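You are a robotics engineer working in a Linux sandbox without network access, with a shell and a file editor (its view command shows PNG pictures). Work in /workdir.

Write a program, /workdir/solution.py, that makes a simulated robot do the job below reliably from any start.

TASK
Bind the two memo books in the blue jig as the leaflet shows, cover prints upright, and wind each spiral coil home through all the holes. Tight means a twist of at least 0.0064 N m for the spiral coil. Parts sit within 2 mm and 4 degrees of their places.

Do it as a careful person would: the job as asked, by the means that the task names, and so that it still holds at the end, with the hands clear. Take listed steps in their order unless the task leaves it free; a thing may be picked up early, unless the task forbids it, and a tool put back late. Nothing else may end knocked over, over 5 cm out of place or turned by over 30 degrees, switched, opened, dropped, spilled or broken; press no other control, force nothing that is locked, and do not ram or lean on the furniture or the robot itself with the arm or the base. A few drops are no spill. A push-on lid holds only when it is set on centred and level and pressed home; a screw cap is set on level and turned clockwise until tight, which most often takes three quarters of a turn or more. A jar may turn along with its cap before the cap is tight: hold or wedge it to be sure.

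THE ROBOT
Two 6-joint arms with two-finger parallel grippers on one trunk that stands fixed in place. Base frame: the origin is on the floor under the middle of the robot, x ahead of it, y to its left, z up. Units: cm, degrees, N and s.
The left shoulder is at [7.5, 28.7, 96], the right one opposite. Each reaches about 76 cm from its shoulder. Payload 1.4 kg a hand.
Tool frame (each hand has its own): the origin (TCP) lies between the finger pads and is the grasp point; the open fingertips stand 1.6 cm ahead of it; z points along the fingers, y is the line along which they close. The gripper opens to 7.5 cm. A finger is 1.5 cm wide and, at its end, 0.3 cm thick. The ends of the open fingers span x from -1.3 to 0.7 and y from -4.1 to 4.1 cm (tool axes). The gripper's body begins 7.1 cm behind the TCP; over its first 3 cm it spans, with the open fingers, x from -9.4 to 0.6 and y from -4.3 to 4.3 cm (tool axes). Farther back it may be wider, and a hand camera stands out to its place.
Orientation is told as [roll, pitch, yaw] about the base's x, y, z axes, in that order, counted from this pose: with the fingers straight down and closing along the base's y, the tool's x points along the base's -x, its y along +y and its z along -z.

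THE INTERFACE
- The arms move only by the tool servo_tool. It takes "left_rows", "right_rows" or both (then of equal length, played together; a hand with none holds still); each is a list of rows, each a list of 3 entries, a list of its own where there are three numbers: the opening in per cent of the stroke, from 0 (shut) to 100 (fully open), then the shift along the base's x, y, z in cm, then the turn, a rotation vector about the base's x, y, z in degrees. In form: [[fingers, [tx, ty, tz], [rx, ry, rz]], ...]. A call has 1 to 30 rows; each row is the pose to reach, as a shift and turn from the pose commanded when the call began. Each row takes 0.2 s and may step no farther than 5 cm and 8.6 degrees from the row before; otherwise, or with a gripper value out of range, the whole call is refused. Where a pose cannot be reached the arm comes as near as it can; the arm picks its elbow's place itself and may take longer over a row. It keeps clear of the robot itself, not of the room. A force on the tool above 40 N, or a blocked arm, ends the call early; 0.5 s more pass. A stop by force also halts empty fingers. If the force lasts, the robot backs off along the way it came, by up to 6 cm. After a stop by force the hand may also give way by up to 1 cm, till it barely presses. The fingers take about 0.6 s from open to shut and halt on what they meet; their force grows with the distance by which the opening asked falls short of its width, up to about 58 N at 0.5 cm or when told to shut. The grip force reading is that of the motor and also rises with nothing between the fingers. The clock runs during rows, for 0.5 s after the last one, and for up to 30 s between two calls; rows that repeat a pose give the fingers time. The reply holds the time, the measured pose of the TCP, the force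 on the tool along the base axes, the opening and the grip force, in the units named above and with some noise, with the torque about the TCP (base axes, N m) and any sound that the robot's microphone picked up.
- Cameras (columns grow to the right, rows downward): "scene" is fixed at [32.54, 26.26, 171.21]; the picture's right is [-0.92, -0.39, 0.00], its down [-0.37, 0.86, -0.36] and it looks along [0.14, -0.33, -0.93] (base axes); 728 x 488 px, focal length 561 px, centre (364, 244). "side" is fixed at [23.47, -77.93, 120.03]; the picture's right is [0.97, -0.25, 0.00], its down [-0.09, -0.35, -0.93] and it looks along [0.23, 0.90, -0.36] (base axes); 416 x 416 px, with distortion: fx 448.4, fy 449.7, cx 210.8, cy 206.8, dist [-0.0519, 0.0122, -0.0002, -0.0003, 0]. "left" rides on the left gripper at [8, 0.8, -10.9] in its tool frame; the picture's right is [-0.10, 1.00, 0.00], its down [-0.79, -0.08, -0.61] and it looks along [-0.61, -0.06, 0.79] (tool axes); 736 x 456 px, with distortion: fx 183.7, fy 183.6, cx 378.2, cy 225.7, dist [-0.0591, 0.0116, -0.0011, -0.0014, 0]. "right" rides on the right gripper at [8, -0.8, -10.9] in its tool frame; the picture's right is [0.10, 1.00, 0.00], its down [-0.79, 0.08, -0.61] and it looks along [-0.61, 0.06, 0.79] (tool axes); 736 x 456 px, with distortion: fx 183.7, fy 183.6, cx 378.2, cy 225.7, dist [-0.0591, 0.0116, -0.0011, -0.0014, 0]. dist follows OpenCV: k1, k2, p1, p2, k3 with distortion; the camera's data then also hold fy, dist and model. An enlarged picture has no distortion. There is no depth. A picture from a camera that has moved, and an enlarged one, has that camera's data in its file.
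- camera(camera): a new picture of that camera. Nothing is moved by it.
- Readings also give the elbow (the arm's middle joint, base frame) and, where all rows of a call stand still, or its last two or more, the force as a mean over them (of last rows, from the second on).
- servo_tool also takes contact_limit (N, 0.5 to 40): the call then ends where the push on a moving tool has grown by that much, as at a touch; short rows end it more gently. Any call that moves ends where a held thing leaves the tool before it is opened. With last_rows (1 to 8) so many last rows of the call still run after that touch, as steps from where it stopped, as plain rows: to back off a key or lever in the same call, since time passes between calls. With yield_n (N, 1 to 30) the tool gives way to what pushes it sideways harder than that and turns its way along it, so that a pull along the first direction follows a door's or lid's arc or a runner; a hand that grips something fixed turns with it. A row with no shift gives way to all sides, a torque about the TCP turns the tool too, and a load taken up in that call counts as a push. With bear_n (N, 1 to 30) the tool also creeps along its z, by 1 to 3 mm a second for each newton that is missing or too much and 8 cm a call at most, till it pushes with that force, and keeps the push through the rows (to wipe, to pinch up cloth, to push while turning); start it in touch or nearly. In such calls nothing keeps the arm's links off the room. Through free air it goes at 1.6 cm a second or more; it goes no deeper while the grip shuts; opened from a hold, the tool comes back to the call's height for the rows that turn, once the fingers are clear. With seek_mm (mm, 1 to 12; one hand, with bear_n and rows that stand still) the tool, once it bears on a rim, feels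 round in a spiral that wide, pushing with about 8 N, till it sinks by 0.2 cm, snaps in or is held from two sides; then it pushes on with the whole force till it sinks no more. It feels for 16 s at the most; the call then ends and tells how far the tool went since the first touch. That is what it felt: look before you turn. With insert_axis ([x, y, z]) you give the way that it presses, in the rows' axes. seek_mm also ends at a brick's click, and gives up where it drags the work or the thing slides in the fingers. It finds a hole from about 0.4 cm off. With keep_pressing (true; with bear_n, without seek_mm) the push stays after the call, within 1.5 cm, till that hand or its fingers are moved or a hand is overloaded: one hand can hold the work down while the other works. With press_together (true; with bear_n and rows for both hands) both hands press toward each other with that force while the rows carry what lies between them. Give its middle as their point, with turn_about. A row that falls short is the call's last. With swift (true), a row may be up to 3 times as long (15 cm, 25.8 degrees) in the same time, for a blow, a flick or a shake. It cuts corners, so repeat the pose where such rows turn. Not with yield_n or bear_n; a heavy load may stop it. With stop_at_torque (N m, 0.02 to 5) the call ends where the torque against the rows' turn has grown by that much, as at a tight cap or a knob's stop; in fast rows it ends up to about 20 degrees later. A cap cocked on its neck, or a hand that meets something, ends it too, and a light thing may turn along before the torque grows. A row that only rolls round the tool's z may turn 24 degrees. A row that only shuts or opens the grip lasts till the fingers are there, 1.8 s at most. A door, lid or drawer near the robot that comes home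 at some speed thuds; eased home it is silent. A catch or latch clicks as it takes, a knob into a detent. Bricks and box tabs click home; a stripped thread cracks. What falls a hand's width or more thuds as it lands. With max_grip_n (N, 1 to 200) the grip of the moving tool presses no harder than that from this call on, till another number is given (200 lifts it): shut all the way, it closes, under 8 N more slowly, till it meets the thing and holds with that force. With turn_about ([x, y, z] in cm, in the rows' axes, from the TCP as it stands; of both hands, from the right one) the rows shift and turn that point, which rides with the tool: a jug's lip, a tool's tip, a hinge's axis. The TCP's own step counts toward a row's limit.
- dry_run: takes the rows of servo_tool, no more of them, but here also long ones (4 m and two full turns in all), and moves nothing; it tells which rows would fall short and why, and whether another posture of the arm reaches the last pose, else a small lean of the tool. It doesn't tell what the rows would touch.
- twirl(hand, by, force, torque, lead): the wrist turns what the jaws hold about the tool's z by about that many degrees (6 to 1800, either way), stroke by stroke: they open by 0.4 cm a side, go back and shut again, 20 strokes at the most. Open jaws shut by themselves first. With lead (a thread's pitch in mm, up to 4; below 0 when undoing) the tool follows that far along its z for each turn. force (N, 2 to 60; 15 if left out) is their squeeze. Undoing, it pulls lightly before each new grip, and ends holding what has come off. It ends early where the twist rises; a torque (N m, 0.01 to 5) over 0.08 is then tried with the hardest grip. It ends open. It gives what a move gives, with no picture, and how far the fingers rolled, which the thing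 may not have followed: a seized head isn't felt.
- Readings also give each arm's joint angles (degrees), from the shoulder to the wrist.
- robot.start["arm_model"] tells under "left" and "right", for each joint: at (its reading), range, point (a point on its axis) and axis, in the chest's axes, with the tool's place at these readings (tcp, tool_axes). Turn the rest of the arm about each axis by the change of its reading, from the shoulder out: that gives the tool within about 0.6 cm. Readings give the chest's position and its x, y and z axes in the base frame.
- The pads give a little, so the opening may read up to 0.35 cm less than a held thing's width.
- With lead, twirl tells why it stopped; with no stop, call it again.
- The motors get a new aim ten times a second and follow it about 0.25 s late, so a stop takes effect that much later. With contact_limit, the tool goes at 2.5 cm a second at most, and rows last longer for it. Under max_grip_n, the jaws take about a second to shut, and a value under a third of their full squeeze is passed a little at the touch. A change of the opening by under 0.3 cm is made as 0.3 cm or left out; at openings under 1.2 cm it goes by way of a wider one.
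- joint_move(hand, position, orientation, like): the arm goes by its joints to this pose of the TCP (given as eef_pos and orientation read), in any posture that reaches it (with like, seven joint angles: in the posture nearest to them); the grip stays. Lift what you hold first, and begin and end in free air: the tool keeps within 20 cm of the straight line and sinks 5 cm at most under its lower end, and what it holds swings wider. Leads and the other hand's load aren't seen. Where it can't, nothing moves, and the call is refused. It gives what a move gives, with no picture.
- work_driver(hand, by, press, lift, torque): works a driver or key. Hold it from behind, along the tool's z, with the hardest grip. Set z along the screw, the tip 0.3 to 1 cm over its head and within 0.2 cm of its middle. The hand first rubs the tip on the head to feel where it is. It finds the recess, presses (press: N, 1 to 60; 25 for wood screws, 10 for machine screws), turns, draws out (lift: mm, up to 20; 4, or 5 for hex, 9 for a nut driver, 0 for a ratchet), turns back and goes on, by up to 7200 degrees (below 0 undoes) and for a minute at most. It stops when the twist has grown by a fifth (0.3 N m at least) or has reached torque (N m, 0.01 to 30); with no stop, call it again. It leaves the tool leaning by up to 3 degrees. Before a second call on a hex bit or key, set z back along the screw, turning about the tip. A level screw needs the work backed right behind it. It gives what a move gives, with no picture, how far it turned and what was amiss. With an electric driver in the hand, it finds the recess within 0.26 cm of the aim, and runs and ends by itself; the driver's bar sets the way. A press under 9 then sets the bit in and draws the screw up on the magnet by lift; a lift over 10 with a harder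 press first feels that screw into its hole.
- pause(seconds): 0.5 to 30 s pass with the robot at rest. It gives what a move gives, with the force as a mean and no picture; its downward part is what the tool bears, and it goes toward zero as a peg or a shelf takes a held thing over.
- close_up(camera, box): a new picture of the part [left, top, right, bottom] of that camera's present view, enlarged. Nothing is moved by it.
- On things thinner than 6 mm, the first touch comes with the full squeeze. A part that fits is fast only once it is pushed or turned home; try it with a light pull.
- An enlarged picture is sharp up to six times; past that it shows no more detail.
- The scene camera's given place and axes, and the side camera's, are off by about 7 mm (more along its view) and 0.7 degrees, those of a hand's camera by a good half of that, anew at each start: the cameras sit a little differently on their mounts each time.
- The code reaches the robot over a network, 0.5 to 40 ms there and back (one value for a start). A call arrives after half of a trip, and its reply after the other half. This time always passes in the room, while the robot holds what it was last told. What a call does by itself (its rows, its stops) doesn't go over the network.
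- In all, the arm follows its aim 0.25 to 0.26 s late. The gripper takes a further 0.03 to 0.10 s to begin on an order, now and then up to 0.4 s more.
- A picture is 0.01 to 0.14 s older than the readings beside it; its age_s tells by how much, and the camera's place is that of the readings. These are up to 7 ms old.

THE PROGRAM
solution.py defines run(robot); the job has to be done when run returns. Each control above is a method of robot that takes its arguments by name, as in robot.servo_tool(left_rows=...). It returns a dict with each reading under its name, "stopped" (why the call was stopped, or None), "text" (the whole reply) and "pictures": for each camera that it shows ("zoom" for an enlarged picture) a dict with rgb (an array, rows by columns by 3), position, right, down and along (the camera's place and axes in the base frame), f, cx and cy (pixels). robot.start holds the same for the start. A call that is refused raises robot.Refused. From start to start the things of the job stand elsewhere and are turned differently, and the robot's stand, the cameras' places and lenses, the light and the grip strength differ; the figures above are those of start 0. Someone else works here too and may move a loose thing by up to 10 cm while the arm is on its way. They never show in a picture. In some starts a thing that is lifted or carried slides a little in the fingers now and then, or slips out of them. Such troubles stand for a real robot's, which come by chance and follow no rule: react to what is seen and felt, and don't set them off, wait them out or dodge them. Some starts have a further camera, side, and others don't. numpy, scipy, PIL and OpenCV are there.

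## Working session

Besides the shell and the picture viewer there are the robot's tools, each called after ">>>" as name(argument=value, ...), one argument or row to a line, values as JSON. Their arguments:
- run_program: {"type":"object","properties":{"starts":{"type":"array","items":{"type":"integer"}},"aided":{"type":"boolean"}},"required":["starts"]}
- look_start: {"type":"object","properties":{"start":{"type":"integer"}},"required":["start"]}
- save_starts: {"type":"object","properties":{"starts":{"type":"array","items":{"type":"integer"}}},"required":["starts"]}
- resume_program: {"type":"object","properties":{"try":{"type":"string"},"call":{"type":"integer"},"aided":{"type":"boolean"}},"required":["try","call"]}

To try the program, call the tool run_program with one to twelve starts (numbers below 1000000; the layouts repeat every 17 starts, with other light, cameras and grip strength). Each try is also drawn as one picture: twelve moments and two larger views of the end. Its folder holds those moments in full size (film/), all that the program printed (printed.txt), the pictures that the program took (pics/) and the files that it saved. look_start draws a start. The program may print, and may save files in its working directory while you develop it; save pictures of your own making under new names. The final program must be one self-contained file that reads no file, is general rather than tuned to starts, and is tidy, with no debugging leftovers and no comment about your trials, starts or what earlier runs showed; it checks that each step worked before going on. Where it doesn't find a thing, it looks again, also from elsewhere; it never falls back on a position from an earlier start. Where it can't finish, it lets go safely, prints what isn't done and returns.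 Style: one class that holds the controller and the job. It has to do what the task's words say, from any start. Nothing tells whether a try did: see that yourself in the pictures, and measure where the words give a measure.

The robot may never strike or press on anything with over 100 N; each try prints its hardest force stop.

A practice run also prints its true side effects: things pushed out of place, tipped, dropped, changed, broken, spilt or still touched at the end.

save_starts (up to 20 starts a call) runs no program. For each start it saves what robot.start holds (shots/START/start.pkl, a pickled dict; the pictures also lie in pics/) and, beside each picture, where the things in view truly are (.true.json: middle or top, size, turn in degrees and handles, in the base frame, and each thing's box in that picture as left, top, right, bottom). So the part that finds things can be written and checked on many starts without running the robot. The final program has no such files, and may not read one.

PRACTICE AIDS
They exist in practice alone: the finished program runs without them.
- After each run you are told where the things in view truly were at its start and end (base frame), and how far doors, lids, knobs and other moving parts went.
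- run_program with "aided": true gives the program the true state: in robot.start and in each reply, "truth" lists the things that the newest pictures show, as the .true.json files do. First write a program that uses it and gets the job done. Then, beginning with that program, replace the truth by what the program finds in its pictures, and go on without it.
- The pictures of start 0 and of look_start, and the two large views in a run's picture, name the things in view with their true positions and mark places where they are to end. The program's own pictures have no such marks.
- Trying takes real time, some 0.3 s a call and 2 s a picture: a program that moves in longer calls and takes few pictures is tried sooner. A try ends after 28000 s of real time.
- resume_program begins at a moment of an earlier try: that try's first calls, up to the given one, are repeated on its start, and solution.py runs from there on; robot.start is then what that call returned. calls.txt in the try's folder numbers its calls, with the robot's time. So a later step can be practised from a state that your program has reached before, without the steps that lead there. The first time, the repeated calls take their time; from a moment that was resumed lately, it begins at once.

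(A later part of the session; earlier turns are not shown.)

```bash
cd /workdir; sed -n 1,400p tools/bind.py
```

```text
from base import *

SIDES = ("left", "right")
TABLE_TOP = 74.0
OUTWARD = {"left": 1, "right": -1}
OTHER = {"left": "right", "right": "left"}
DOWN = np.diag([-1.0, 1, -1])
DEAD_BAND = np.array([0.32, 0.03, 0.78, 0.77, 0.68, 0.6])    # degrees; the shoulder's is per cm of the hand's reach
PLAY = np.array([0.185, 0.06, 0, 0.06, 0.07, 0.07])          # how far a link may trail its motor
SAG = np.array([0, -0.16, -0.2, 0, 0, 0])
WANDER = 0.45
SHEET_NAMES = ("back board", "squared block", "ruled block", "cover")
HOME = 7.1                                                   # how far down a coil's tip goes from the top of its book
HOVER = (-1.5, 0, 3.3)                                       # where a coil's tip waits, from the mouth of its book
LENS = np.array([8, 0, -10.9])
FURNITURE = solid([(corners, ANY) for corners in (                                  # in the jig's axes
    box((-60, 40), (-70, 70), (-9, 0)),                                             # table
    [(x, y, z) for y in (-35, 35) for x, z in ((4.5, 0), (24, 27), (40, 0))],       # leaflet
    box((-29, -22.5), (36, 41), (0, 90)), box((-90, -23), (36, 80), (0, 33)), box((-90, -23), (41, 80), (0, 90)))], 99)


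def leaning(heading, pitch):
    """Tool axes with the fingers turned from straight down toward a heading."""
    return turn(Z * heading) @ turn(-Y * pitch) @ DOWN


def viewpoint(point, target, below=14, heading=None):
    """The pose at a point from which a hand's camera sees a target, so many degrees clear of the fingers."""
    way, pitch = target - point, 0
    heading = np.degrees(np.arctan2(way[1], way[0])) if heading is None else heading
    for _ in range(4):
        ray = (target - carry(pose(point, leaning(heading, pitch)), LENS)) @ turn(Z * heading)
        pitch = max(0, np.degrees(np.arctan2(ray[0], -ray[2])) + below - 33)
    return pose(point, leaning(heading, pitch))


def blend(A, B, count):
    step = gap(A, B)
    return [A @ nudge(step * (k + 1) / count) for k in range(count)]


def shifted(T, shift):
    return pose(shift) @ T


class Binder:
    def __init__(self, robot):
        self.robot, self.now, self.stale = robot, dict(robot.start), False
        self.arms, self.things, self.slots = {}, {}, {}
        self.x, self.cov = np.zeros(0), np.zeros((0, 0))
        self.laid = dict.fromkeys(SIDES, 0)
        self.pegged, self.doubted = [-4, 4], set()
        for side in SIDES:
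            lens = view_of(robot.start["pictures"][side])
            arm = self.arms[side] = Record(chain=chain_of(robot.start, side), way=np.zeros(6), stuck=np.zeros(6), read=None,
                                           opening=7.5, lens=lens, mount=inverse(self.reading(side)) @ lens.place, table=None)
            arm.links = arm.seen = arm.aim = self.motors(side)
            self.unknown(side, [2] * 5 + [4] + [WANDER] * 6 + [0.4] * 3)
            self.unknown(side + " mount", [0.3] * 6)

    # ------------------------------------------------------------ what is believed

    def unknown(self, name, spread):
        if name not in self.slots:
            self.slots[name] = slice(len(self.x), len(self.x) + len(spread))
            self.x, self.cov = np.pad(self.x, (0, len(spread))), np.pad(self.cov, (0, len(spread)))
        s = self.slots[name]
        self.x[s] = self.cov[s] = self.cov[:, s] = 0
        self.loosen(name, spread)

    def loosen(self, name, spread):
        self.cov[self.slots[name], self.slots[name]] += np.diag(np.square(spread))

    def expect(self, name, body, place, spread, holder=None, **notes):
        self.things[name] = Record(body=body, place=place, holder=holder, **notes)
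        self.unknown(name, spread)

    def where(self, name, x=None):
        x = self.x if x is None else x
        thing = self.things[name]
        place = thing.place @ nudge(x[self.slots[name]])
        if thing.holder is None:
            return place
        return (self.tool if thing.holder in SIDES else self.where)(thing.holder, x) @ place

    def reading(self, side):
        angles = Rotation.from_euler("xyz", self.now[side + "_orientation"], degrees=True)
        return pose(self.now[side + "_eef_pos"], angles.as_matrix() @ DOWN)

    def motors(self, side):
        """The motors' angles, refined from the tool's pose, which reads finer than they do."""
        arm, read = self.arms[side], (*self.now[side + "_eef_pos"], *self.now[side + "_orientation"])
        if arm.read != read:
            rough = np.array(self.now[side + "_joint angles"])[arm.chain.used]
            arm.read, arm.motors = read, solve(arm.chain, self.reading(side), rough, -3)[0]
        return arm.motors

    def joints(self, side):
        arm, motors = self.arms[side], self.motors(side)
        arm.links = np.clip(arm.links, motors - PLAY, motors + PLAY)
        return arm.links

    def kept(self, side, q):
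        """How much of the arm's local error, as last seen, still holds at q."""
        return np.exp(-np.sum((q - self.arms[side].seen) ** 2) / 55 ** 2)

    def true_chain(self, side, q, x=None):
        chain, e = self.arms[side].chain, (self.x if x is None else x)[self.slots[side]]
        return Record(at=chain.at - e[:6] - self.kept(side, q) * e[6:12], points=chain.points + e[12:],
                      tool=shifted(chain.tool, e[12:]), axes=chain.axes, limits=chain.limits)

    def tool(self, side, x=None, q=None):
        q = self.joints(side) if q is None else q
        return forward(self.true_chain(side, q, x), q)[0]

    def camera(self, side, x=None):
        x = self.x if x is None else x
        return self.tool(side, x) @ self.arms[side].mount @ nudge(x[self.slots[side + " mount"]])

    def age(self, side):
        arm, q = self.arms[side], self.joints(side)
        if np.abs(q - arm.seen).max() > 0.15:
            kept, s = self.kept(side, q), slice(self.slots[side].start + 6, self.slots[side].start + 12)
            self.x[s] *= kept
            self.cov[s] *= kept
            self.cov[:, s] *= kept
            self.cov[s, s] += np.eye(6) * (WANDER ** 2 * (1 - kept ** 2) + 0.06 ** 2)
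            arm.seen = q

    # ------------------------------------------------------------ seeing

    def call(self, name, **arguments):
        reply = getattr(self.robot, name)(**arguments)
        self.now.update(reply)
        self.stale = name in ("camera", "close_up")
        return reply

    def picture(self, side, points=None, border=2.0):
        """A picture by a hand's camera, enlarged to these points of the room if any are given."""
        arm = self.arms[side]
        if self.stale:
            self.call("pause", seconds=0.5)          # an arm may creep on, and a picture comes without readings
        if points is None:
            view = view_of(self.call("camera", camera=side)["pictures"][side])
        else:
            seen = carry(inverse(self.camera(side)), points)
            seen = seen[seen[:, 2] > np.maximum(2, 0.4 * np.abs(seen[:, :2]).max(1))]
            if not len(seen):
                return self.picture(side)
            pixels, rim = project(arm.lens, seen), border * arm.lens.f / seen[:, 2:]
            low = np.clip((pixels - rim).min(0), 0, arm.lens.size - 60)
            high = np.clip((pixels + rim).max(0), low + 60, arm.lens.size)
            view = view_of(self.call("close_up", camera=side, box=[*map(float, low), *map(float, high)])["pictures"]["zoom"])
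        if arm.table is None:
            ground = np.array([(x, y, TABLE_TOP) for x in np.arange(32, 56, 0.7) for y in np.arange(-20, 30, 0.7)])
            arm.table = table_chroma(view, carry(inverse(view.place), ground))
        view.table, view.side = arm.table, side
        for each in SIDES:
            self.age(each)
        return view

    def trough(self, side, x=None):
        return self.where("jig", x) @ station(1 if side == "left" else 0)

    def seat(self, side, layer):
        return self.trough(side) @ pose((-sum(THICK[:layer]) - THICK[layer] / 2, 6.4, 0))

    def scenery(self, without=()):
        """The bodies on the table and the hands, with their poses."""
        found = {name: (thing.body, self.where(name)) for name, thing in self.things.items()}
        for side in SIDES:
            found[side + " hand"] = (solid(hand_parts(self.now[side + "_opening"]), 99), self.tool(side))
            if self.laid[side]:
                stack = box((-sum(THICK[:self.laid[side]]), 0), (0, 12.75), (0, 7.6))
                found[side + " sheet"] = (solid([(stack, sheet_tint(side, self.laid[side] - 1))], 99), self.trough(side))
        return [item for name, item in found.items() if name not in without]

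    def weigh(self, view, body, place, others, least=0.3, near=None):
        """Fit a body to a picture, starting from its believed pose, and take the result into the belief.

        Gives the share of its edges that were found, or 0 where the fit is no good."""
        def seen(x):
            return inverse(self.camera(view.side, x)) @ place(x)
        T0, C = seen(self.x), inverse(self.camera(view.side))
        pivot = pose(body.point.mean(0) * (1 - (body.wire > 0) * (X + Y)))
        H = slopes(lambda x: gap(T0 @ pivot, seen(x) @ pivot), self.x)[1]
        rough = np.diag(np.square([0.015] * 3 + [0.1] * 3))
        spread = H @ self.cov @ H.T + rough
        search = 1.5 * spread + 4 * rough
        if near is not None:
            search = np.linalg.inv(np.linalg.inv(search) + np.diag(1 / np.square(near)))
        self.search = search
        hiding = [(other, C @ at, 0.25) for other, at in others]
        sight = view, body, lambda v: T0 @ pivot @ nudge(v) @ inverse(pivot), lambda v: hiding
        v, G, share = settle([sight], np.zeros(6), search)
        for other, lead in ((search / 12, 0.08), (search + np.diag(np.square([0.4] * 3 + [1] * 3)), 0.15)):
            if share < 0.66 and near is None and not body.wire:
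                fit = settle([sight], np.zeros(6), other)
                if fit[2] > max(share + lead, 0.55):
                    self.note("second fit", lead, share, fit[2], fit[0])
                    (v, G, share), search = fit, other
        if v @ np.linalg.solve(spread + 4 * rough, v) > 25 and share > 0.66:
            self.loosen(view.side, [0] * 6 + [0.5] * 6 + [0] * 3)
            spread = H @ self.cov @ H.T + rough
        pull = (G + np.linalg.inv(search)) @ v
        mix = np.linalg.inv(np.eye(6) + G @ spread)
        surprise = float(v @ np.linalg.solve(spread + 4 * rough, v))
        good = share >= least and surprise < 60
        self.note_fit(view, body, T0, T0 @ pivot @ nudge(v) @ inverse(pivot), hiding, v, G, share, surprise, good)
        if good:
            gain = self.cov @ H.T @ mix
            self.x = self.x + gain @ pull
            self.cov = self.cov - gain @ G @ H @ self.cov
            self.cov = (self.cov + self.cov.T) / 2
        return share * good

    def note_fit(self, *a):
        pass

    def spot(self, view, name, **options):
        return self.weigh(view, self.things[name].body, lambda x: self.where(name, x), self.scenery([name]), **options)

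    def look(self, side, *names, border=2.5, **options):
        """Measure these things with a hand's camera; tells whether all of them were found."""
        points = np.vstack([carry(self.where(name), self.things[name].body.point[::5]) for name in names])
        view = self.picture(side, points, border)
        return all([self.spot(view, name, **options) for name in names])

    def look_at_fingers(self, side):
        fingers = solid(finger_parts(self.now[side + "_opening"], 2), 0.07)
        up = fingers.point[:, 2]
        fingers = thinned(fingers, (up > -3.2) & ((np.abs(fingers.along[:, 2]) > 0.3) | (up > 1.5)))
        view = self.picture(side, carry(self.tool(side), fingers.point), 1.2)
        return self.weigh(view, fingers, lambda x: self.tool(side, x), [])

    def discover(self, view, name, body, xs, ys, yaws):
        """Search a picture for a thing on the table, and measure it."""
        camera, before = self.camera(view.side), self.things.pop(name, None)
        level = self.where("jig")[2, 3] if "jig" in self.things else TABLE_TOP
        hand = inverse(camera) @ self.tool(view.side)
        covers = [carry(hand, corners) for corners, _ in finger_parts(self.now[view.side + "_opening"])]
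        covers += [carry(inverse(camera) @ self.where(known), thing.body.corners)
                   for known, thing in self.things.items() if known not in self.doubted]
        for score, x, y, yaw in seek(view, camera, body, level, xs, ys, yaws, covers):
            self.note("seek", name, score, x, y, yaw)
            if score > 0.42:
                self.expect(name, body, pose((x, y, level), turn(Z * yaw)), [3, 3, 0.15, 0.1, 0.1, 2 if name == "jig" else 8])
                if self.look(view.side, name, border=2, least=0.35, near=[1, 1, 1, 4, 4, 6]):
                    return True
                del self.things[name]
        if before:
            self.expect(name, before.body, before.place, [0] * 6)
        return False

    # ------------------------------------------------------------ moving

    def angles(self, side, goal, q=None, margin=2.0):
        """The joint readings at which the tool truly has a pose, and by how much they miss it."""
        q = self.joints(side) if q is None else q
        for _ in range(2):
            q, miss = solve(self.true_chain(side, q), goal, q, margin)
        return q, miss

    def drive(self, side, path, slack=False):
        """Play joint angles as rows, with each joint led by its dead band; with slack, the others rest."""
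        arm, first = self.arms[side], self.joints(side)
        aims, turned = [arm.aim], first
        for q in path:
            moved = np.abs(q - turned) > (0.01 if slack else 0.2)
            way = np.where(moved, np.sign(q - turned), 0 if slack else arm.way)
            arm.way, arm.links = way, np.where(way != arm.way, turned, arm.links)
            T, points, _ = forward(arm.chain, q)
            band = PLAY + DEAD_BAND * [1, np.hypot(*(carry(T, -11 * Z) - points[1])[:2]), 1, 1, 1, 1]
            band += slack * 0.17 * np.clip(arm.stuck * arm.way, 0, 4)
            turned, aim = np.where(moved, q, turned), q + SAG + arm.way * band
            step = gap(forward(arm.chain, aims[-1])[0], forward(arm.chain, aim)[0])
            count = int(1 + max(np.linalg.norm(step[:3]) / 4.2, np.linalg.norm(step[3:]) / 7.5))
            aims += list(np.linspace(aims[-1], aim, count + 1)[1:])
        aims += aims[-1:] * 2
        for k in range(0, len(aims) - 1, 30):
            origin, *part = [forward(arm.chain, aim)[0] for aim in aims[k:k + 31]]
            rows = [[arm.opening / 0.075, (T[:3, 3] - origin[:3, 3]).tolist(),
                     turn_vector(T[:3, :3] @ origin[:3, :3].T).tolist()] for T in part]
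            if not self.servo(side, rows):
                raise RuntimeError("a move of the %s arm was cut short (%s)" % (side, self.now["stopped"] or "out of reach"))
        short = (self.joints(side) - first) * arm.way < 0.3 * np.abs(path[-1] - first)
        arm.aim, arm.stuck = aims[-1], slack * short * arm.way * (1 + np.maximum(0, arm.stuck * arm.way))

    def servo(self, side, rows, **options):
        """Play rows; where they are cut short, the pose that was reached becomes the commanded one."""
        reply = self.call("servo_tool", **{side + "_rows": rows}, **options)
        short = SIDES if reply["stopped"] else [side] * ("out of reach" in reply["text"])
        for each in short:
            self.arms[each].aim, self.arms[each].way = self.motors(each) + SAG, np.zeros(6)
        if short and not reply["stopped"]:
            self.call("joint_move", hand=side, position=list(self.now[side + "_eef_pos"]),
                      orientation=list(self.now[side + "_orientation"]), like=list(self.now[side + "_joint angles"]))
        return not short

    def grip(self, side, opening, force=200):
        arm = self.arms[side]
        arm.opening = min(opening, 7.5)
        self.servo(side, [[arm.opening / 0.075, [0, 0, 0], [0, 0, 0]]] * 2, max_grip_n=force)
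        return self.now[side + "_opening"]

    def trace(self, side, poses, q=None, margin=2.0):
        """Joint angles along a list of poses, and the worst miss."""
        path, worst = [], 0
        for T in poses:
            q, miss = self.angles(side, T, q, margin)
            path.append(q)
            worst = max(worst, miss)
        return path, worst

    def line(self, side, *goals, step=0.8):
        poses = [self.tool(side)]
        for goal in goals:
            way = gap(poses[-1], goal)
            poses += blend(poses[-1], goal, int(1 + max(np.linalg.norm(way[:3]), np.linalg.norm(way[3:]) / 4) / step))
        path, miss = self.trace(side, poses[1:])
        if miss > 2.5:
            raise RuntimeError("a move is out of the %s arm's reach" % side)
        self.drive(side, path)

    def home_in(self, side, goal, point=(0, 0, 0), within=0.15, tries=5):
        """Correct the arm until a point of the tool is where the goal puts it."""
        arm = self.arms[side]
        for _ in range(tries):
            miss = gap(self.tool(side) @ pose(point), goal @ pose(point))
            if np.linalg.norm(miss[:3]) < within and np.linalg.norm(miss[3:]) < 1:
                return True
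            q, wanted = self.joints(side), self.angles(side, goal)[0]
            _, points, axes = forward(arm.chain, q)
            lever = np.maximum(8, np.linalg.norm(np.cross(axes, carry(goal, point) - points), axis=1))
            error = np.abs(np.radians(wanted - q)) * lever
            self.drive(side, [np.where(error >= min(error.max(), within / 2), wanted, q)], slack=True)
        return False

    def obstacles(self, side, without=()):
        """What a hand has to keep clear of: bodies with their poses."""
        found = self.scenery([side + " hand", side + " load", *without])
        found.append((solid([(box((-30, 18), (-60, 60), (60, 93)), ANY)], 99), np.eye(4)))
        if OTHER[side] + " hand" not in without:
            joints, link = self.links(OTHER[side], self.joints(OTHER[side])), box(*[(-4, 4)] * 3)
            found.append((solid([(np.vstack([link + a, link + b]), ANY) for a, b in zip(joints, joints[1:])], 99), np.eye(4)))
        if "jig" in self.things:
            found.append((FURNITURE, self.where("jig")))
        if "peg board" in self.things and "coils" not in without:
            found += [(solid([(post(0.95, 0, 11), ANY)], 99), self.where("peg board") @ pose(Y * y)) for y in self.pegged]
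        return found

    def outline(self, side, opening=None, slip=2):
        """Points on a hand and on what it holds, also where that may slip to, in the tool's axes."""
        opening = self.now[side + "_opening"] if opening is None else opening
        lens = carry(self.arms[side].mount, box((-1.5, 1.5), (-1.5, 1.5), (-1.5, 1.5)))
        hand = solid(hand_parts(opening) + [(lens, ANY)], 0.5)
        points = [hand.point, hand.corners, np.linspace((0, 0, -11), LENS, 8)]
        if side + " load" in self.things:
            held = inverse(self.tool(side)) @ self.where(side + " load")
            points += [carry(held, self.things[side + " load"].body.point[::3] - down * Z) for down in (0, slip)]
        return np.vstack(points)

    @staticmethod
    def room_left(points, poses, obstacles):
        """About the least distance of moving points from the obstacles."""
        points, least = np.vstack([carry(T, points) for T in poses]), np.inf
        for body, place in obstacles:
            local = carry(inverse(place), points)
            least = min([least] + [(local @ p[:, :3].T + p[:, 3]).max(1).min() for p in body.planes])
        return least

    def links(self, side, q):
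        """The elbow and the joints of the wrist."""
        return forward(self.true_chain(side, q), q)[1][2:]

    def arm_room(self, side, path, obstacles):
        """About the least distance of a moving forearm and wrist from the obstacles."""
        joints = np.array([self.links(side, q) for q in path])
        points = np.vstack([*np.linspace(joints[:, 0], joints[:, 1], 9), joints[:, 2], joints[:, 3]])
        return self.room_left(points, [np.eye(4)], obstacles) - 4.6

    def hardship(self, side, opening, without=()):
        """A function that tells how badly a list of poses lacks room, reach or bend in the elbow, without which the arm sways."""
        points, obstacles = self.outline(side, opening), self.obstacles(side, without)

        def lack(poses, room=1.8):
            path, miss = self.trace(side, poses, self.arms[side].chain.at, 3)
            least = min(self.room_left(points, poses, obstacles), self.arm_room(side, path, obstacles))
            return 3 * max(0, room - least) + 5 * miss + (max(0, 46 - min(q[2] for q in path)) / 11) ** 2
        return lack

    def travel(self, side, goal):
        """Go to a pose through free air, over whatever stands in the way."""
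        q0, points, obstacles = self.joints(side), self.outline(side), self.obstacles(side)
        q1, miss = self.angles(side, goal, self.arms[side].chain.at)
        if miss > 1:
            raise RuntimeError("a pose is out of the %s arm's reach" % side)
        ends = [self.tool(side), self.tool(side, q=q1)]
        need = min(2.15, self.room_left(points, ends, obstacles), self.arm_room(side, [q0, q1], obstacles)) - 0.15
        detours = [(-0.3 * up, 0, up) for up in (0, 4, 8, 13)] + [(3, -inward * OUTWARD[side], 8) for inward in (5, 10)]
```

```bash
cd /workdir; sed -n 400,740p tools/bind.py
```

```text
        detours = [(-0.3 * up, 0, up) for up in (0, 4, 8, 13)] + [(3, -inward * OUTWARD[side], 8) for inward in (5, 10)]
        best = None
        for pair in sorted(((a, b) for a in detours for b in detours), key=lambda pair: np.abs(pair).sum()):
            stops = [q0] + [self.angles(side, shifted(T, shift), q)[0]
                            for T, q, shift in zip(ends, (q0, q1), pair) if any(shift)] + [q1]
            path = [q for a, b in zip(stops, stops[1:]) for q in np.linspace(a, b, 2 + int(np.linalg.norm(b - a) / 4.5))[1:]]
            room = min(self.room_left(points, [self.tool(side, q=q) for q in path], obstacles),
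                       self.arm_room(side, path, obstacles))
            if best is None or room > best[0]:
                best = room, path
            if room >= need:
                break
        self.note("travel", side, "room", best[0], "need", need, np.round(pair).astype(int).tolist() if np.any(pair) else "", "q", q1)
        if best[0] < min(need, 0.3):
            raise RuntimeError("no free way for the %s arm" % side)
        self.drive(side, best[1])

    def note(self, *a):
        pass

    def waiting_place(self, side):
        if "jig" not in self.things:
            return np.array([35, 13 * OUTWARD[side], TABLE_TOP + 28])
        x, y, z = self.where("jig")[:3, 3]
        return np.array([max(x - 22, 32), y + 16 * OUTWARD[side], z + 27])

    def stand_by(self, side):
        """Wait out of the other hand's way, with a view of the jig."""
        point = self.waiting_place(side)
        target = carry(self.where("jig"), (0, -2 * OUTWARD[side], 4)) if "jig" in self.things else point + (20, 0, -28)
        self.travel(side, viewpoint(point, target))

    def make_way(self, side):
        """Wait well aside, so that the other hand can reach across."""
        x, y, z = self.waiting_place(side)
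        self.travel(side, pose((min(x, 34), OUTWARD[side] * max(22, OUTWARD[side] * y), z), leaning(-10 * OUTWARD[side], 25)))

    # ------------------------------------------------------------ finding things

    def find(self, name, sides, body, xs, ys, yaws):
        """Search a part of the table for a thing, from one place after another."""
        middle = np.array([np.mean(xs), np.mean(ys), TABLE_TOP])
        for forth, aside, up in ((-2, 0, 0), (3, -5, -4), (-2, 6, 4), (6, 3, 0)):
            for side in sides:
                point = self.waiting_place(side) + (forth, aside * OUTWARD[side], up)
                hardship = self.hardship(side, None)
                options = [(inward / 50 + below / 20, viewpoint(point, middle, below, -inward * OUTWARD[side]))
                           for inward in (0, 20, 40, 60) for below in (14, 24, 34)]
                place = cheapest(options, lambda T: hardship([T]))[1]
                if self.angles(side, place, self.arms[side].chain.at)[1] > 1:
                    continue
                self.travel(side, place)
                view = self.picture(side)
                if "jig" in self.things:
                    self.spot(view, "jig")
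                found = self.discover(view, name, body, xs, ys, yaws)
                self.stand_by(side)
                if found:
                    return self.doubted.discard(name)
        raise RuntimeError("the %s isn't to be found" % name)

    def find_rack(self, side):
        x, y, _ = self.where("jig")[:3, 3]
        ys = y + np.sort(np.array([4, 40]) * OUTWARD[side])
        self.find(side + " rack", [side], rack(side, self.laid[side]), (x - 31, x + 6), ys, np.arange(-63, 64, 9))

    def find_board(self):
        x, y, _ = self.where("jig")[:3, 3]
        self.find("peg board", SIDES, peg_board(), (x - 31, x - 3), (y - 22, y + 22), np.arange(-63, 64, 9))

    def survey(self):
        """Find the jig, and learn from it and from the fingers how the arms and cameras truly stand."""
        for side in sorted(SIDES, key=lambda side: OUTWARD[side] * self.tool(side)[1, 3]):
            self.stand_by(side)
            self.picture(side)
            self.look_at_fingers(side)
        self.find("jig", SIDES, jig(), (35, 75), (-20, 30), (-6, 0, 6))
        for side in SIDES:
            out = OUTWARD[side]
            self.spot(self.picture(side), "jig")
            self.travel(side, pose(self.where("jig")[:3, 3] + (-9, 9 * out, 20), turn(-Y * 20) @ leaning(-90 * out, 30)))
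            self.look(side, "jig", border=5)
            self.grip(side, 2.4)
            self.look_at_fingers(side)
            self.find_rack(side)
        self.find_board()

    def confirm(self, side, name, *more, **options):
        """Measure a loose thing that a hand has come to; it has to be where it was."""
        if not self.look(side, name, *more, least=0.45, **options):
            self.doubted.add(name)
            raise RuntimeError("the %s isn't as it was" % name)

    def check_load(self, side):
        """Make sure that a hand still holds its load, and measure how that now lies in the fingers."""
        load = side + " load"
        for eye in (OTHER[side], OTHER[side], OTHER[side], side):
            if self.now[side + "_opening"] < self.things[load].width:
                break
            self.loosen(load, np.minimum(self.things[load].slides, [0.1] * 3 + [1] * 3))
            view = self.picture(eye, carry(self.where(load), self.things[load].body.corners), 4)
            self.spot(view, "jig")
            before = self.x.copy(), self.cov.copy()
            firm = self.spot(view, load, least=0.42, near=[1, 1, 1, 5, 5, 5])
            if firm > 0.85:
                return
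            after, (self.x, self.cov) = (self.x, self.cov), before
            self.loosen(load, self.things[load].slides)
            if self.spot(view, load, least=max(0.76, firm + 0.12) if firm else 0.55):
                return
            if firm:
                self.x, self.cov = after
                return
        raise RuntimeError("the %s hand's load isn't to be seen" % side)

    # ------------------------------------------------------------ the sheets

    def plan_sheet(self, side, layer):
        """The grasp (in the sheet's axes) and the tilt over the jig that suit both the rack and the jig."""
        out, sheet = OUTWARD[side], self.where(side + " rack") @ slot(layer)
        near_rack = self.hardship(side, 2.4, [side + " rack", OTHER[side] + " hand"])
        near_jig = self.hardship(side, 2.4, ["jig", side + " sheet", OTHER[side] + " hand"])

        def grasp(facing, lean, along, height, slant=0):
            return pose((0, along * out, height), turn(-Y * slant) @ leaning(-90 * out * facing, lean))

        def at_rack(facing, lean, along, height, slant):
            return near_rack([sheet @ grasp(facing, lean, along, up, slant) for up in (height, 9, 12)])

        def at_jig(facing, lean, along, height, tilt):
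            T = self.seat(side, layer) @ pose(axes=turn(Y * (tilt - LEAN))) @ grasp(facing, lean, along, height)
            return near_jig([T, shifted(T, (1.5, 0, 4)), shifted(T, (3.5, 0, 1.5))])

        def both_places(*hold):
            found[hold] = (cheapest([(slant ** 2 / 15, *hold, slant) for slant in (0, 3, 5, 7)], at_rack),
                           cheapest([(abs(tilt + 14) / 8, *hold, tilt) for tilt in (-14, -10, -18, -22, -26)], at_jig))
            return found[hold][0][0] + found[hold][1][0]

        found = {}
        holds = product((1, -1), (45, 36, 28, 20, 10, 0, -12), (-3, -1, 1, 3), (5, 6.5))
        cost, *hold = cheapest([(2.5 * (facing < 0) + abs(lean - 28) / 25 + abs(along - 1) / 5 + (height - 5) / 1.5,
                                 facing, lean, along, height) for facing, lean, along, height in holds], both_places)
        slant, tilt = (option[-1] for option in found[tuple(hold)])
        self.note("plan", side, layer, cost, hold, slant, tilt)
        return grasp(*hold, slant), tilt

    def fetch_sheet(self, side, layer):
        name = side + " rack"
        if name in self.doubted:
            self.find_rack(side)
        grasp, tilt = self.plan_sheet(side, layer)
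        self.grip(side, 2.4)

        def goal(height=grasp[2, 3]):
            return shifted(self.where(name) @ slot(layer) @ grasp, (height - grasp[2, 3]) * Z)

        self.travel(side, goal(12))
        self.loosen(name, [0.2, 0.2, 0, 0, 0, 1])
        self.confirm(side, name)
        self.line(side, goal(10.2), step=0.5)
        self.confirm(side, name)
        self.home_in(side, goal(9.9), within=0.4, tries=3)
        self.line(side, goal(8.6), step=0.4)
        self.note("astride", gap(goal(8.6), self.tool(side)))
        if abs(gap(goal(8.6), self.tool(side))[1]) > 0.9:
            raise RuntimeError("the %s hand isn't astride its sheet" % side)
        self.line(side, goal(), step=0.5)
        self.home_in(side, goal(), within=0.2, tries=3)
        held = inverse(self.tool(side)) @ self.where(name) @ slot(layer)
        self.mark("closing", side)
        width = self.grip(side, 0, 25)
        self.note("width", width, "held", gap(inverse(grasp), held))
        least = THICK[layer] - 0.175
        if not least < width < THICK[layer] + 0.15:
            self.doubted.add(name)
            raise RuntimeError("the %s hand has missed its sheet" % side)
        normal, along = Y * np.sign(held[1, 0]), unit(held[:3, 1] * (1, 0, 1))
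        held = pose(held[:3, 3] * (1, 0, 1), np.c_[normal, along, np.cross(normal, along)])
        self.expect(side + " load", solid(sheet_parts(side, layer), 0.09, True), held, [0.05, 0.15, 0.15, 1, 0.7, 0.7], side,
                    width=least, slides=[0.02, 0.6, 0.6, 5, 0.2, 0.2], source=(name, slot(layer)), tilt=tilt, touching=False)
        self.things[name].body = rack(side, layer + 1)
        self.line(side, shifted(self.tool(side), 5.5 * Z), step=0.6)
        self.mark("lifted", side)

    def mark(self, *a):
        pass

    def fingertip(self, side, layer, axes, offset, front, along, up):
        """The tool's pose with the fingers' ends, offset toward the jig's back, at a point before a sheet's seat."""
        point = carry(self.seat(side, layer), (-front, along, up))
        return pose(point - axes @ (Y * np.sign(axes[0, 1]) * offset + 1.6 * Z), axes)

    def set_sheet(self, side, layer):
        """Lower the held sheet into the trough, leaning forward, slide it to the end stop and tip it back."""
        load, thick = side + " load", THICK[layer]
        tilt = self.things[load].tilt

        def goal(front, up, along=0.0):
            """The tool's pose with the sheet's rear lower edge so far from its seat."""
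            edge = self.seat(side, layer) @ pose((thick / 2 - front, along, up), turn(Y * (tilt - LEAN))) @ pose(-X * thick / 2)
            return edge @ inverse(self.where(load)) @ self.tool(side)

        slant = np.radians(LEAN - tilt)
        free = 1.24 - sum(THICK[:layer]) - thick / np.cos(slant)
        floor = max(thick * np.sin(slant), 0.64 - free / np.tan(slant))
        along = 0.05
        for limit in (0.15, 0.19, 0.23, 0.27):
            self.travel(side, goal(2.5, 6.3))
            self.look(side, "jig")
            self.loosen(load, [0, 0.5, 1, 2, 0, 0])
            self.check_load(side)
            self.line(side, goal(0.7, 3.6, along))
            self.check_load(side)
            self.look(side, "jig", load)
            self.mark("over", side)
            self.home_in(side, goal(0.35, 3.3, along), point=(inverse(self.tool(side)) @ self.where(load))[:3, 3])
            self.line(side, goal(0, 2.8, along), goal(-0.15, 1.6, along), goal(-0.15, floor + 0.1, along),
                      goal(-0.15, floor - 0.05, along - 0.7), step=0.27)
            self.note("felt", gap(self.seat(side, layer), self.where(load)))
            self.look(side, "jig", load)
            self.check_load(side)
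            _, off, up, askew, *_ = gap(self.seat(side, layer), self.where(load))
            self.note("down", gap(self.seat(side, layer), self.where(load)), "floor", floor, "along", along)
            self.mark("try", side)
            if up < floor + 0.6 and abs(askew) < 3.5 and abs(off) < limit:
                break
            along = np.clip(along - np.clip(0.5 * off, -0.15, 0.15), -0.2, 0.35)
            self.line(side, shifted(self.tool(side), 3.5 * Z))
        else:
            raise RuntimeError("a sheet doesn't go down between the stops of the %s trough" % side)
        self.line(side, goal(-0.15, floor - 0.15, off - 0.15), step=0.3)
        self.mark("down", side)
        axes = self.tool(side)[:3, :3]
        along = (inverse(self.seat(side, layer)) @ self.tool(side) @ pose(1.6 * Z))[1, 3]
        self.grip(side, 1.25)
        del self.things[load]
        self.laid[side] = layer + 1
        arc = [(thick / 2 + r * np.sin(a), r * np.cos(a))
               for a, r in zip(np.linspace(slant, np.arcsin((1.4 - thick) / 6.7), 4)[1:], (6.2, 6.5, 6.7))]
        self.line(side, *[self.fingertip(side, layer, axes, -0.62, front, along, up)
                          for front, up in arc + [(0.9 - thick / 2, 7.8), (1.5, 9.3)]], step=0.5)
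        self.mark("laid", side)

    def press_sheet(self, side, layer):
        """Press a sheet flat against the back wall with the shut fingers."""
        hardship, face = self.hardship(side, 0, ["jig", side + " sheet", OTHER[side] + " hand"]), THICK[layer] / 2 - 0.3

        def at(front, up, tilt, lean, along):
            axes = turn(-Y * tilt) @ leaning(-90 * OUTWARD[side], lean)
            return self.fingertip(side, layer, axes, 0.3, front, along * OUTWARD[side], up)

        cost, *slant = cheapest([(abs(tilt - 14) / 12 + abs(lean - 28) / 25 + abs(along) / 3, tilt, lean, along)
                                 for tilt in (8, 14, 22, 30, 38) for lean in (5, 16, 28, 38) for along in (-1.5, 0, 1.5)],
                                lambda *slant: hardship([at(2.2, 9, *slant), at(1.1, 3.4, *slant), at(face, 2.9, *slant)]))
        self.note("plan press", cost, slant)
        self.grip(side, 0, 25)
        self.travel(side, at(2.2, 9, *slant))
        self.look(side, "jig")
        self.line(side, at(1.1, 3.4, *slant), step=1)
        self.line(side, at(face, 3.2, *slant), at(face, 2.9, *slant), step=0.3)
        self.line(side, at(1.3, 3.4, *slant), at(2.2, 9.5, *slant), step=1)
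        self.mark("pressed", side)

    def tap_sheet(self, book, along, high):
        """Push a book's front sheet down, with the flank of the shut fingers across its upper edge."""
        layer, flank = self.laid[book] - 1, np.array([-1.15, 0, 1.05])
        hardship = {side: self.hardship(side, 0, ["jig", "left sheet", "right sheet", OTHER[side] + " hand"]) for side in SIDES}

        def path(axes):
            points = [(-THICK[layer] / 2, along, 7.6 + up) for up in (high + 2.6, high + 0.3, -0.5, 0.5, 2.8)]
            return [pose(point - axes @ flank, axes) for point in carry(self.seat(book, layer), points)]

        cost, side, axes = cheapest([((56 - lean) / 10 + abs(heading) / 40, side, leaning(heading, lean))
                                     for side in SIDES for lean in (44, 50, 56) for heading in (-30, -15, 0, 15, 30)],
                                    lambda side, axes: hardship[side](path(axes), 1.2))
        self.note("touch", cost, side, along, high)
        self.make_way(OTHER[side])
        self.grip(side, 0, 25)
        self.travel(side, path(axes)[0])
        self.look(side, "jig")
        self.home_in(side, shifted(path(axes)[0], -0.5 * Z), flank)
        self.line(side, *path(axes)[1:], step=0.3)
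        self.stand_by(side)
        self.stand_by(OTHER[side])

    def sheet_error(self, side, book):
        """How far the front sheet of a book is from its seat: along the trough, and upward at its two ends."""
        name, layer = book + " sheet", self.laid[book] - 1
        seat = inverse(self.where("jig")) @ self.seat(book, layer) @ pose((-0.04, -0.03, 0.04), turn(Y * 0.6))
        view = self.picture(side, carry(self.trough(book), box((-2, 1), (-2, 15), (-2, 10))), 1)
        self.spot(view, "jig")
        self.expect(name, solid(sheet_parts(book, layer), 0.06, True), seat, [0.06, 0.5, 0.4, 3, 0.7, 0.3], "jig")
        if not self.spot(view, name, least=0.5):
            return None
        ends = carry(inverse(self.where("jig") @ seat) @ self.where(name), [(0, -6.35, 0), (0, 6.35, 0)])
        return ends[:, 1].mean(), *ends[:, 2]

    def lay(self, side, layer):
        """Bring a sheet from its rack to its seat."""
        def seated(error, limit):
            return error and -0.22 < error[0] < limit + 0.04 and -0.3 < min(error[1:]) and max(error[1:]) < limit

        if self.laid[side] == layer:
            if side + " load" not in self.things:
                self.fetch_sheet(side, layer)
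            self.set_sheet(side, layer)
        self.press_sheet(side, layer)
        for limit in (0.2, 0.22, 0.24, 0.26):
            self.stand_by(side)
            error = self.sheet_error(side, side)
            self.note("error", side, layer, np.array(error or 9.))
            if not seated(error, limit):
                self.watch(side, carry(self.seat(side, layer), 4 * Z), 36)
                error = self.sheet_error(side, side) or error or self.sheet_error(OTHER[side], side)
                self.note("error", side, layer, np.array(error or 9.))
            if seated(error, limit):
                return
            if error is None:
                break
            _, low, high = error
            if limit < max(low, high) < 1.4:
                self.tap_sheet(side, 3 * np.clip((high - low) / max(low, high), -1, 1), max(low, high))
            self.press_sheet(side, layer)
        raise RuntimeError("a sheet of the %s book isn't in its seat" % side)

    # ------------------------------------------------------------ the coils

    def plan_coil(self, book, peg):
        """The hand, its grasp on the coil and its heading over the book that suit both the peg and the book."""
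        foot, mouth = self.where("peg board") @ pose((0, peg, 1.2)), self.where(book + " sheet") @ pose(MOUTH)
        others = [y for y in self.pegged if y != peg]
        self.pegged, both = others, self.pegged
        hardship = {side: self.hardship(side, 3.6, [OTHER[side] + " hand"]) for side in SIDES}
        self.pegged = both

        def grasp(lean, height, heading):
            return pose(height * Z, leaning(heading, lean)) @ pose(-0.3 * Z)

        def at_peg(side, lean, height, heading):
            T = pose(foot[:3, 3]) @ grasp(lean, height, heading)
            return hardship[side]([T, T @ pose(-4 * Z), shifted(T, 5 * Z)], 1.3)
```

```bash
cd /workdir; sed -n 740,1067p tools/bind.py
```

```text
            return hardship[side]([T, T @ pose(-4 * Z), shifted(T, 5 * Z)], 1.3)

        def at_book(side, lean, height, heading):
            return hardship[side]([mouth @ pose(at) @ grasp(lean, height, heading) for at in ((0, 0, -0.3), Z, HOVER)], 1.2)

        def both_places(*hold):
            headings = [(abs(heading) / 90, *hold, heading) for heading in range(-90, 91, 15)]
            found[hold] = cheapest(headings, at_peg), cheapest([(2 * c, *rest) for c, *rest in headings], at_book)
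            return found[hold][0][0] + found[hold][1][0]

        found = {}
        cost, *hold = cheapest([((side != book) / 2 + (lean - 40) / 25 + (height - 3.2) / 2, side, lean, height)
                                for side in SIDES for lean in (40, 50, 60, 68) for height in (3.2, 4.4, 6)], both_places)
        pick, enter = (option[-1] for option in found[tuple(hold)])
        self.note("plan coil", cost, hold, pick, enter)
        return hold[0], inverse(foot) @ pose(foot[:3, 3]) @ grasp(*hold[1:], pick), enter

    def find_ends(self, view, name, low, high):
        """Find where a coil begins on its screw line, between two heights."""
        heights, count = np.arange(low, high + WIRE_LENGTH, PITCH / 40), round(WIRE_LENGTH / PITCH * 40)
        C = inverse(self.camera(view.side))
        others = [(body, C @ at, 0.08) for body, at in self.scenery([name])]
        evidence = wire_evidence(view, C @ self.where(name), heights, others)
        score = np.convolve(evidence, np.ones(count), "valid")
        best = np.flatnonzero(score > score.max() - 1)
        self.note_ends(view, C @ self.where(name), heights, others, evidence, heights[best], score.max())
        self.things[name].body = coil(np.clip(self.things[name].body.foot, *heights[best[[0, -1]]] - 0.08))
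        return self.things[name].body.foot

    def sight_coil(self, side, watcher):
        """Measure the coil in a hand, which may have slid down in the fingers; gives where it begins."""
        load = side + " load"
        view = self.picture(watcher, carry(self.foot(load), box((-1, 1), (-1, 1), (-4, 10))), 1)
        self.spot(view, load)
        return self.find_ends(view, load, self.things[load].body.foot - 4, self.things[load].body.foot + 0.5)

    def foot(self, name):
        return self.where(name) @ pose(self.things[name].body.foot * Z)

    def fetch_coil(self, book):
        if "peg board" in self.doubted:
            self.find_board()
        peg = max(self.pegged, key=lambda y: OUTWARD[book] * self.where("peg board")[1, 1] * y)
        side, grasp, heading = self.plan_coil(book, peg)
        foot = pose((0, peg, 1.2))

        def goal():
            return pose(self.foot("coil")[:3, 3], self.where("peg board")[:3, :3]) @ grasp

        self.make_way(OTHER[side])
        self.grip(side, 3.6)
        self.travel(side, shifted(self.where("peg board") @ foot @ grasp @ pose(-4.5 * Z), 3 * Z))
        self.loosen("peg board", [0.5, 0.5, 0, 0, 0, 2])
        self.confirm(side, "peg board")
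        self.expect("coil", coil(), foot, [0.12, 0.12, 0.3, 1, 1, 0.01], "peg board")
        self.confirm(side, "peg board", "coil", border=1.5)
        self.things["coil"].body = body = coil(0.2 - self.x[self.slots["coil"]][2])
        self.line(side, goal() @ pose(-3 * Z))
        self.confirm(side, "peg board", "coil", border=1.5)
        self.line(side, goal(), step=0.5)
        self.look(side, "coil", border=1.5)
        self.home_in(side, goal())
        held = inverse(self.tool(side)) @ self.where("coil")
        del self.things["coil"]
        width = self.grip(side, 0, 20)
        self.note("width", width, "foot", body.foot)
        if abs(width - 1.72) > 0.25:
            self.doubted.add("peg board")
            raise RuntimeError("the %s hand has missed its coil" % side)
        self.pegged.remove(peg)
        self.expect(side + " load", body, held, [0.15, 0.15, 0.1, 1.5, 1.5, 0.01], side,
                    width=1.3, slides=[0.1, 0.1, 0.1, 1, 1, 0], source=("peg board", foot), heading=heading, touching=False)
        self.line(side, shifted(self.tool(side), 5 * Z), step=0.5)
        slid = body.foot - self.sight_coil(side, side)
        self.note("slid", slid)
        if slid > 0.7:
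            self.line(side, shifted(self.tool(side), slid * Z), step=0.5)
        self.mark("picked", side)

    def watch(self, side, target, aside=72):
        """Put a hand where its camera sees a point of the jig from the hand's own side."""
        hardship = self.hardship(side, None)

        def place(angle, away, up):
            return viewpoint(target + turn(Z * OUTWARD[side] * -angle) @ (-away * X) + up * Z, target, 22)

        cost, *best = cheapest([(abs(angle - aside) / 30 + (away - 12) / 8 + (up - 8) / 8, angle, away, up) for angle in (72, 60, 48, 36)
                                for away in (12, 16, 21) for up in (8, 12, 17)], lambda *a: hardship([place(*a)], 4))
        self.note("watch", cost, best)
        self.travel(side, place(*best))

    def mouth(self, book):
        return self.where(book + " sheet") @ pose(MOUTH)

    def enter_coil(self, book, side):
        """Rake the held coil over the book's edge until it has caught in the top hole."""
        load, cover = side + " load", book + " sheet"

        def held():
            return inverse(self.tool(side)) @ self.foot(load)

        def tip():
            return (inverse(self.mouth(book)) @ self.foot(load))[:3, 3]

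        def over(*point):
            spin = self.things[load].heading - np.degrees(np.arctan2(held()[2, 1], held()[2, 0]))
            return self.mouth(book) @ pose(point, turn(Z * spin)) @ inverse(held())

        def rake(depth):
            """Draw the tip to and fro along the edge, a little farther back each time, until it sinks."""
            self.line(side, over(-0.35, -0.3, 0.5), step=0.3)
            self.home_in(side, over(-0.35, -0.3, 0.4), point=held()[:3, 3], tries=2)
            self.line(side, over(-0.35, -0.3, depth), step=0.15)
            ends, highest = {-1: -0.55, 1: 0.55}, -np.inf
            self.probe(side, book, depth, tip())
            for k, x in enumerate(np.arange(-0.35, 0.45, 0.06)):
                way = (-1) ** k
                self.drive(side, self.trace(side, [over(x, y, depth) for y in np.linspace(ends[-way], ends[way], 11)[1:]])[0])
                self.probe(side, book, ends[way], tip())
                ends[way] = way * np.clip(way * ends[way] + 0.7 * (0.28 - way * tip()[1]), 0.3, 1.1)
                if way < 0:
                    if tip()[2] < max(depth + 0.1, highest - 0.13):
                        break
                    highest = max(highest, tip()[2])

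        def lift():
            x, y, up = tip()
            for _ in range(3):
                if tip()[2] < max(up + 0.75, 0.4):
                    self.line(side, over(x, y, max(up + 0.9, 0.55, tip()[2] + 0.3)), step=0.2)

        def cover_lifted(slid=0.6):
            near = self.picture(side, carry(self.mouth(book), box((-1, 1), (-4, 1), (-3, 3 + tip()[2]))), 0.3)
            starts = np.linspace((-0.1, 2.5, 6), (-0.1, 5, 6), 15)
            edge = 6 + reach_of_colour(near, inverse(self.camera(side)) @ self.where(cover), starts, Z)
            self.note("edge", edge, tip())
            if edge - 7.6 > max(0.3, tip()[2] - 0.2) and self.things[load].touching:
                return True
            self.spot(near, cover), self.spot(near, load)
            self.find_ends(near, load, self.things[load].body.foot - slid, self.things[load].body.foot + slid)
            far = self.picture(OTHER[side], carry(self.mouth(book), box((-1, 1), (-5, 1), (-3, 3))), 0.5)
            self.spot(far, cover), self.spot(far, load)
            return False

        if not self.things[load].touching:
            self.make_way(OTHER[side])
            self.travel(side, over(*HOVER))
            self.watch(OTHER[side], self.mouth(book)[:3, 3])
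            for each in (OTHER[side], side):
                self.look(each, "jig", cover)
            self.sight_coil(side, side)
            self.check_load(side)
            for each in (side, OTHER[side]):
                self.look(each, cover, load)
            self.line(side, over(-0.5, 0, 1.8), step=0.5)
            cover_lifted(1.6)
            self.line(side, over(-0.2, -0.25, 0.8), step=0.5)
            cover_lifted()
            self.mark("hover", side)
        depth = -0.3
        for _ in range(4):
            if not self.things[load].touching:
                self.things[load].touching = True
                rake(depth)
                depth = max(-0.6, depth - (0.2 if tip()[2] < depth + 0.1 else 0.04))
            sunk = tip()
            lift()
            self.loosen(load, [0.05, 0.05, 0.05, 0.5, 0.5, 0])
            if cover_lifted():
                self.line(side, over(*sunk), over(*sunk - 0.25 * Z), step=0.2)
                body = self.things[load].body
                place = pose(MOUTH) @ pose((-0.33 - body.foot) * Z, (inverse(self.mouth(book)) @ self.where(load))[:3, :3])
                self.things.pop(load)
                self.expect(book + " coil", body, place, [0.1, 0.1, 0.3, 1, 1, 0.01], cover)
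                self.grip(side, 4)
                self.line(side, self.tool(side) @ pose(-3.5 * Z))
                self.mark("caught", side)
                return
            self.things[load].touching = False
        raise RuntimeError("the coil doesn't catch in the %s book" % book)

    def wind_coil(self, book):
        """Roll the coil down with one finger, then twist it tight."""
        name, cover = book + " coil", book + " sheet"

        def finger(lean, heading, along, off, up):
            """The tool's pose by the lowest corner of its left finger, which is so far off the coil's left side."""
            corner = pose(axes=turn(Z * heading)) @ pose((along, 0.88 + off, up), leaning(0, lean))
            return self.mouth(book) @ corner @ pose((-0.49, -2, -1.6))

        def penalty(side, *slant):
            return hardship[side]([finger(*slant, *at) for at in ((-3, 0.6, 3), (0, 0, 1.4), (3, 0, 0.8))]
                                  + [finger(slant[0], slant[1] + swing, 1.5, 1.1, 0.9) for swing in (-15, 15)], 1.2)

        def depth():
            """How far the coil's tip is down from the top of the book."""
            view = self.picture(side, carry(self.mouth(book), box((-1, 1), (-5, 1), (-8, 10))), 0.5)
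            self.loosen(cover, [0.03, 0.05, 0.03, 0.1, 0.3, 0.1])
            self.spot(view, "jig"), self.spot(view, cover), self.spot(view, name)
            top = (inverse(self.where(name)) @ self.mouth(book))[2, 3]
            return top - self.find_ends(view, name, top - 8, top + 1)

        def twist():
            """Turn the coil in a grip so light that the fingers slide once it is tight."""
            astride = finger(slant[0], slant[1] + 15, 1.5, 1.12, 0.9)
            self.line(side, astride)
            self.look(side, cover, name, border=0.5)
            self.home_in(side, finger(slant[0], slant[1] + 15, 1.5, 1.12, 0.9), tries=3)
            if abs(self.grip(side, 0, 3) - 1.72) > 0.25:
                raise RuntimeError("the %s hand has missed the coil in the book" % side)
            hold = inverse(self.mouth(book)) @ self.tool(side)
            self.line(side, *[self.mouth(book) @ pose(-Z * swing / 200, turn(-Z * swing)) @ hold for swing in (10, 20, 30)], step=0.5)
            self.probe2(side, book, 0)
            self.grip(side, 4)

        def stroke(count, press):
            rub = [(0, 0.5, 1.45), (0, -press, 1.4), (2.9, -press, 0.7), (2.9, 0.6, 0.8), (-0.3, 0.6, 1.55)]
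            self.line(side, *[finger(*slant, *at) for at in rub * count], step=0.4)

        hardship = {side: self.hardship(side, 4, [cover, name, OTHER[side] + " hand"]) for side in SIDES}
        cost, side, *slant = cheapest([((side != book) / 2 + (lean - 60) / 10 + abs(heading - 34) / 30, side, lean, heading)
                                       for side in SIDES for lean in (60, 66, 72) for heading in range(2, 43, 8)], penalty)
        self.note("plan wind", cost, side, slant)
        self.make_way(OTHER[side])
        self.grip(side, 4)
        self.travel(side, finger(*slant, -3, 0.6, 3))
        self.look(side, "jig", cover)
        self.line(side, finger(*slant, -0.3, 0.6, 1.55))
        down, press = depth(), 0.55
        while down < HOME - 0.25:
            self.probe2(side, book, down)
            if press > 1.35:
                raise RuntimeError("the coil of the %s book doesn't turn" % book)
            count, before = int(np.clip((HOME + 0.4 - down) / 0.35, 1, 4)), down
            stroke(count, press)
            down = depth()
            press += 0.15 * (down < before + 0.2 * count)
        stroke(2, press)
        self.mark("wound", side)
        twist()
        twist()
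        self.line(side, finger(*slant, -0.3, 0.6, 1.55))
        down = depth()
        self.probe2(side, book, down)
        self.line(side, finger(*slant, -3, 0.6, 3))
        self.mark("tight", side)
        if down < HOME - 0.25:
            raise RuntimeError("the coil of the %s book isn't home" % book)

    def bind(self, book):
        """Bring a coil from its peg into a book, and wind it home."""
        if book + " coil" not in self.things:
            if not self.loaded():
                self.fetch_coil(book)
            self.enter_coil(book, self.loaded()[0])
        self.wind_coil(book)
        for side in SIDES:
            self.stand_by(side)

    # ------------------------------------------------------------ the job

    def loaded(self):
        return [side for side in SIDES if side + " load" in self.things]

    def withdraw(self):
        """After a setback, take the hands away from the work and see what they still hold."""
        self.things.pop("coil", None)
        for side in SIDES:
            load = self.things.get(side + " load")
            if load and self.grip(side, 0, 25) < load.width:
                self.doubted.add(load.source[0])
                self.pegged += [load.source[1][1, 3]] if load.body.wire else []
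                del self.things[side + " load"]
            elif load and load.touching:
                return
            if side not in self.loaded():
                self.grip(side, max(2.4, self.now[side + "_opening"]))
            if self.tool(side)[2, 3] < TABLE_TOP + 20:
                self.line(side, shifted(self.tool(side), 5 * Z) @ pose(-2 * Z * (side not in self.loaded())))
            self.stand_by(side)

    def let_go(self, side):
        """Set a load back where it came from, unless it rests on its book, and open the hand."""
        load = self.things[side + " load"]
        name, place = load.source

        def goal(up):
            T = self.where(name) @ place @ pose((up - getattr(load.body, "foot", 0)) * Z)
            return T @ inverse(self.where(side + " load")) @ self.tool(side)

        if not load.touching:
            self.travel(side, goal(4.5))
            self.loosen(name, [0.5, 0.5, 0, 0, 0, 2])
            self.look(side, name, side + " load")
            self.home_in(side, goal(4 if load.body.wire else 2.5), within=0.1)
            self.line(side, goal(0), step=0.4)
        self.grip(side, 3.6 if load.body.wire else 2.4)
        del self.things[side + " load"]

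    def persist(self, step, *arguments):
        for left in (3, 2, 1, 0):
            try:
                return step(*arguments)
            except (RuntimeError, self.robot.Refused) as trouble:
                self.note("TROUBLE", trouble)
                if not left:
                    raise
                print("Setback: %s." % trouble)
                self.withdraw()

    def work(self):
        steps = [("finding the jig and the parts", self.survey)]
        steps += [("laying the %s of the %s book" % (name, side), self.lay, side, layer)
                  for layer, name in enumerate(SHEET_NAMES) for side in SIDES]
        steps += [("binding the %s book" % book, self.bind, book) for book in SIDES]
        try:
            while steps:
                self.mark("step", steps[0][0])
                self.persist(*steps[0][1:])
                steps.pop(0)
            print("Both books are bound.")
        except (RuntimeError, self.robot.Refused) as trouble:
            print("Stopped: %s. Not done: %s." % (trouble, "; ".join(step[0] for step in steps)))
            for step, *arguments in [(self.withdraw,), *[(self.let_go, side) for side in self.loaded()], (self.withdraw,)]:
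                try:
                    step(*arguments)
                except (RuntimeError, KeyError, self.robot.Refused) as trouble:
                    print("Clearing the hands was cut short: %s." % trouble)
```

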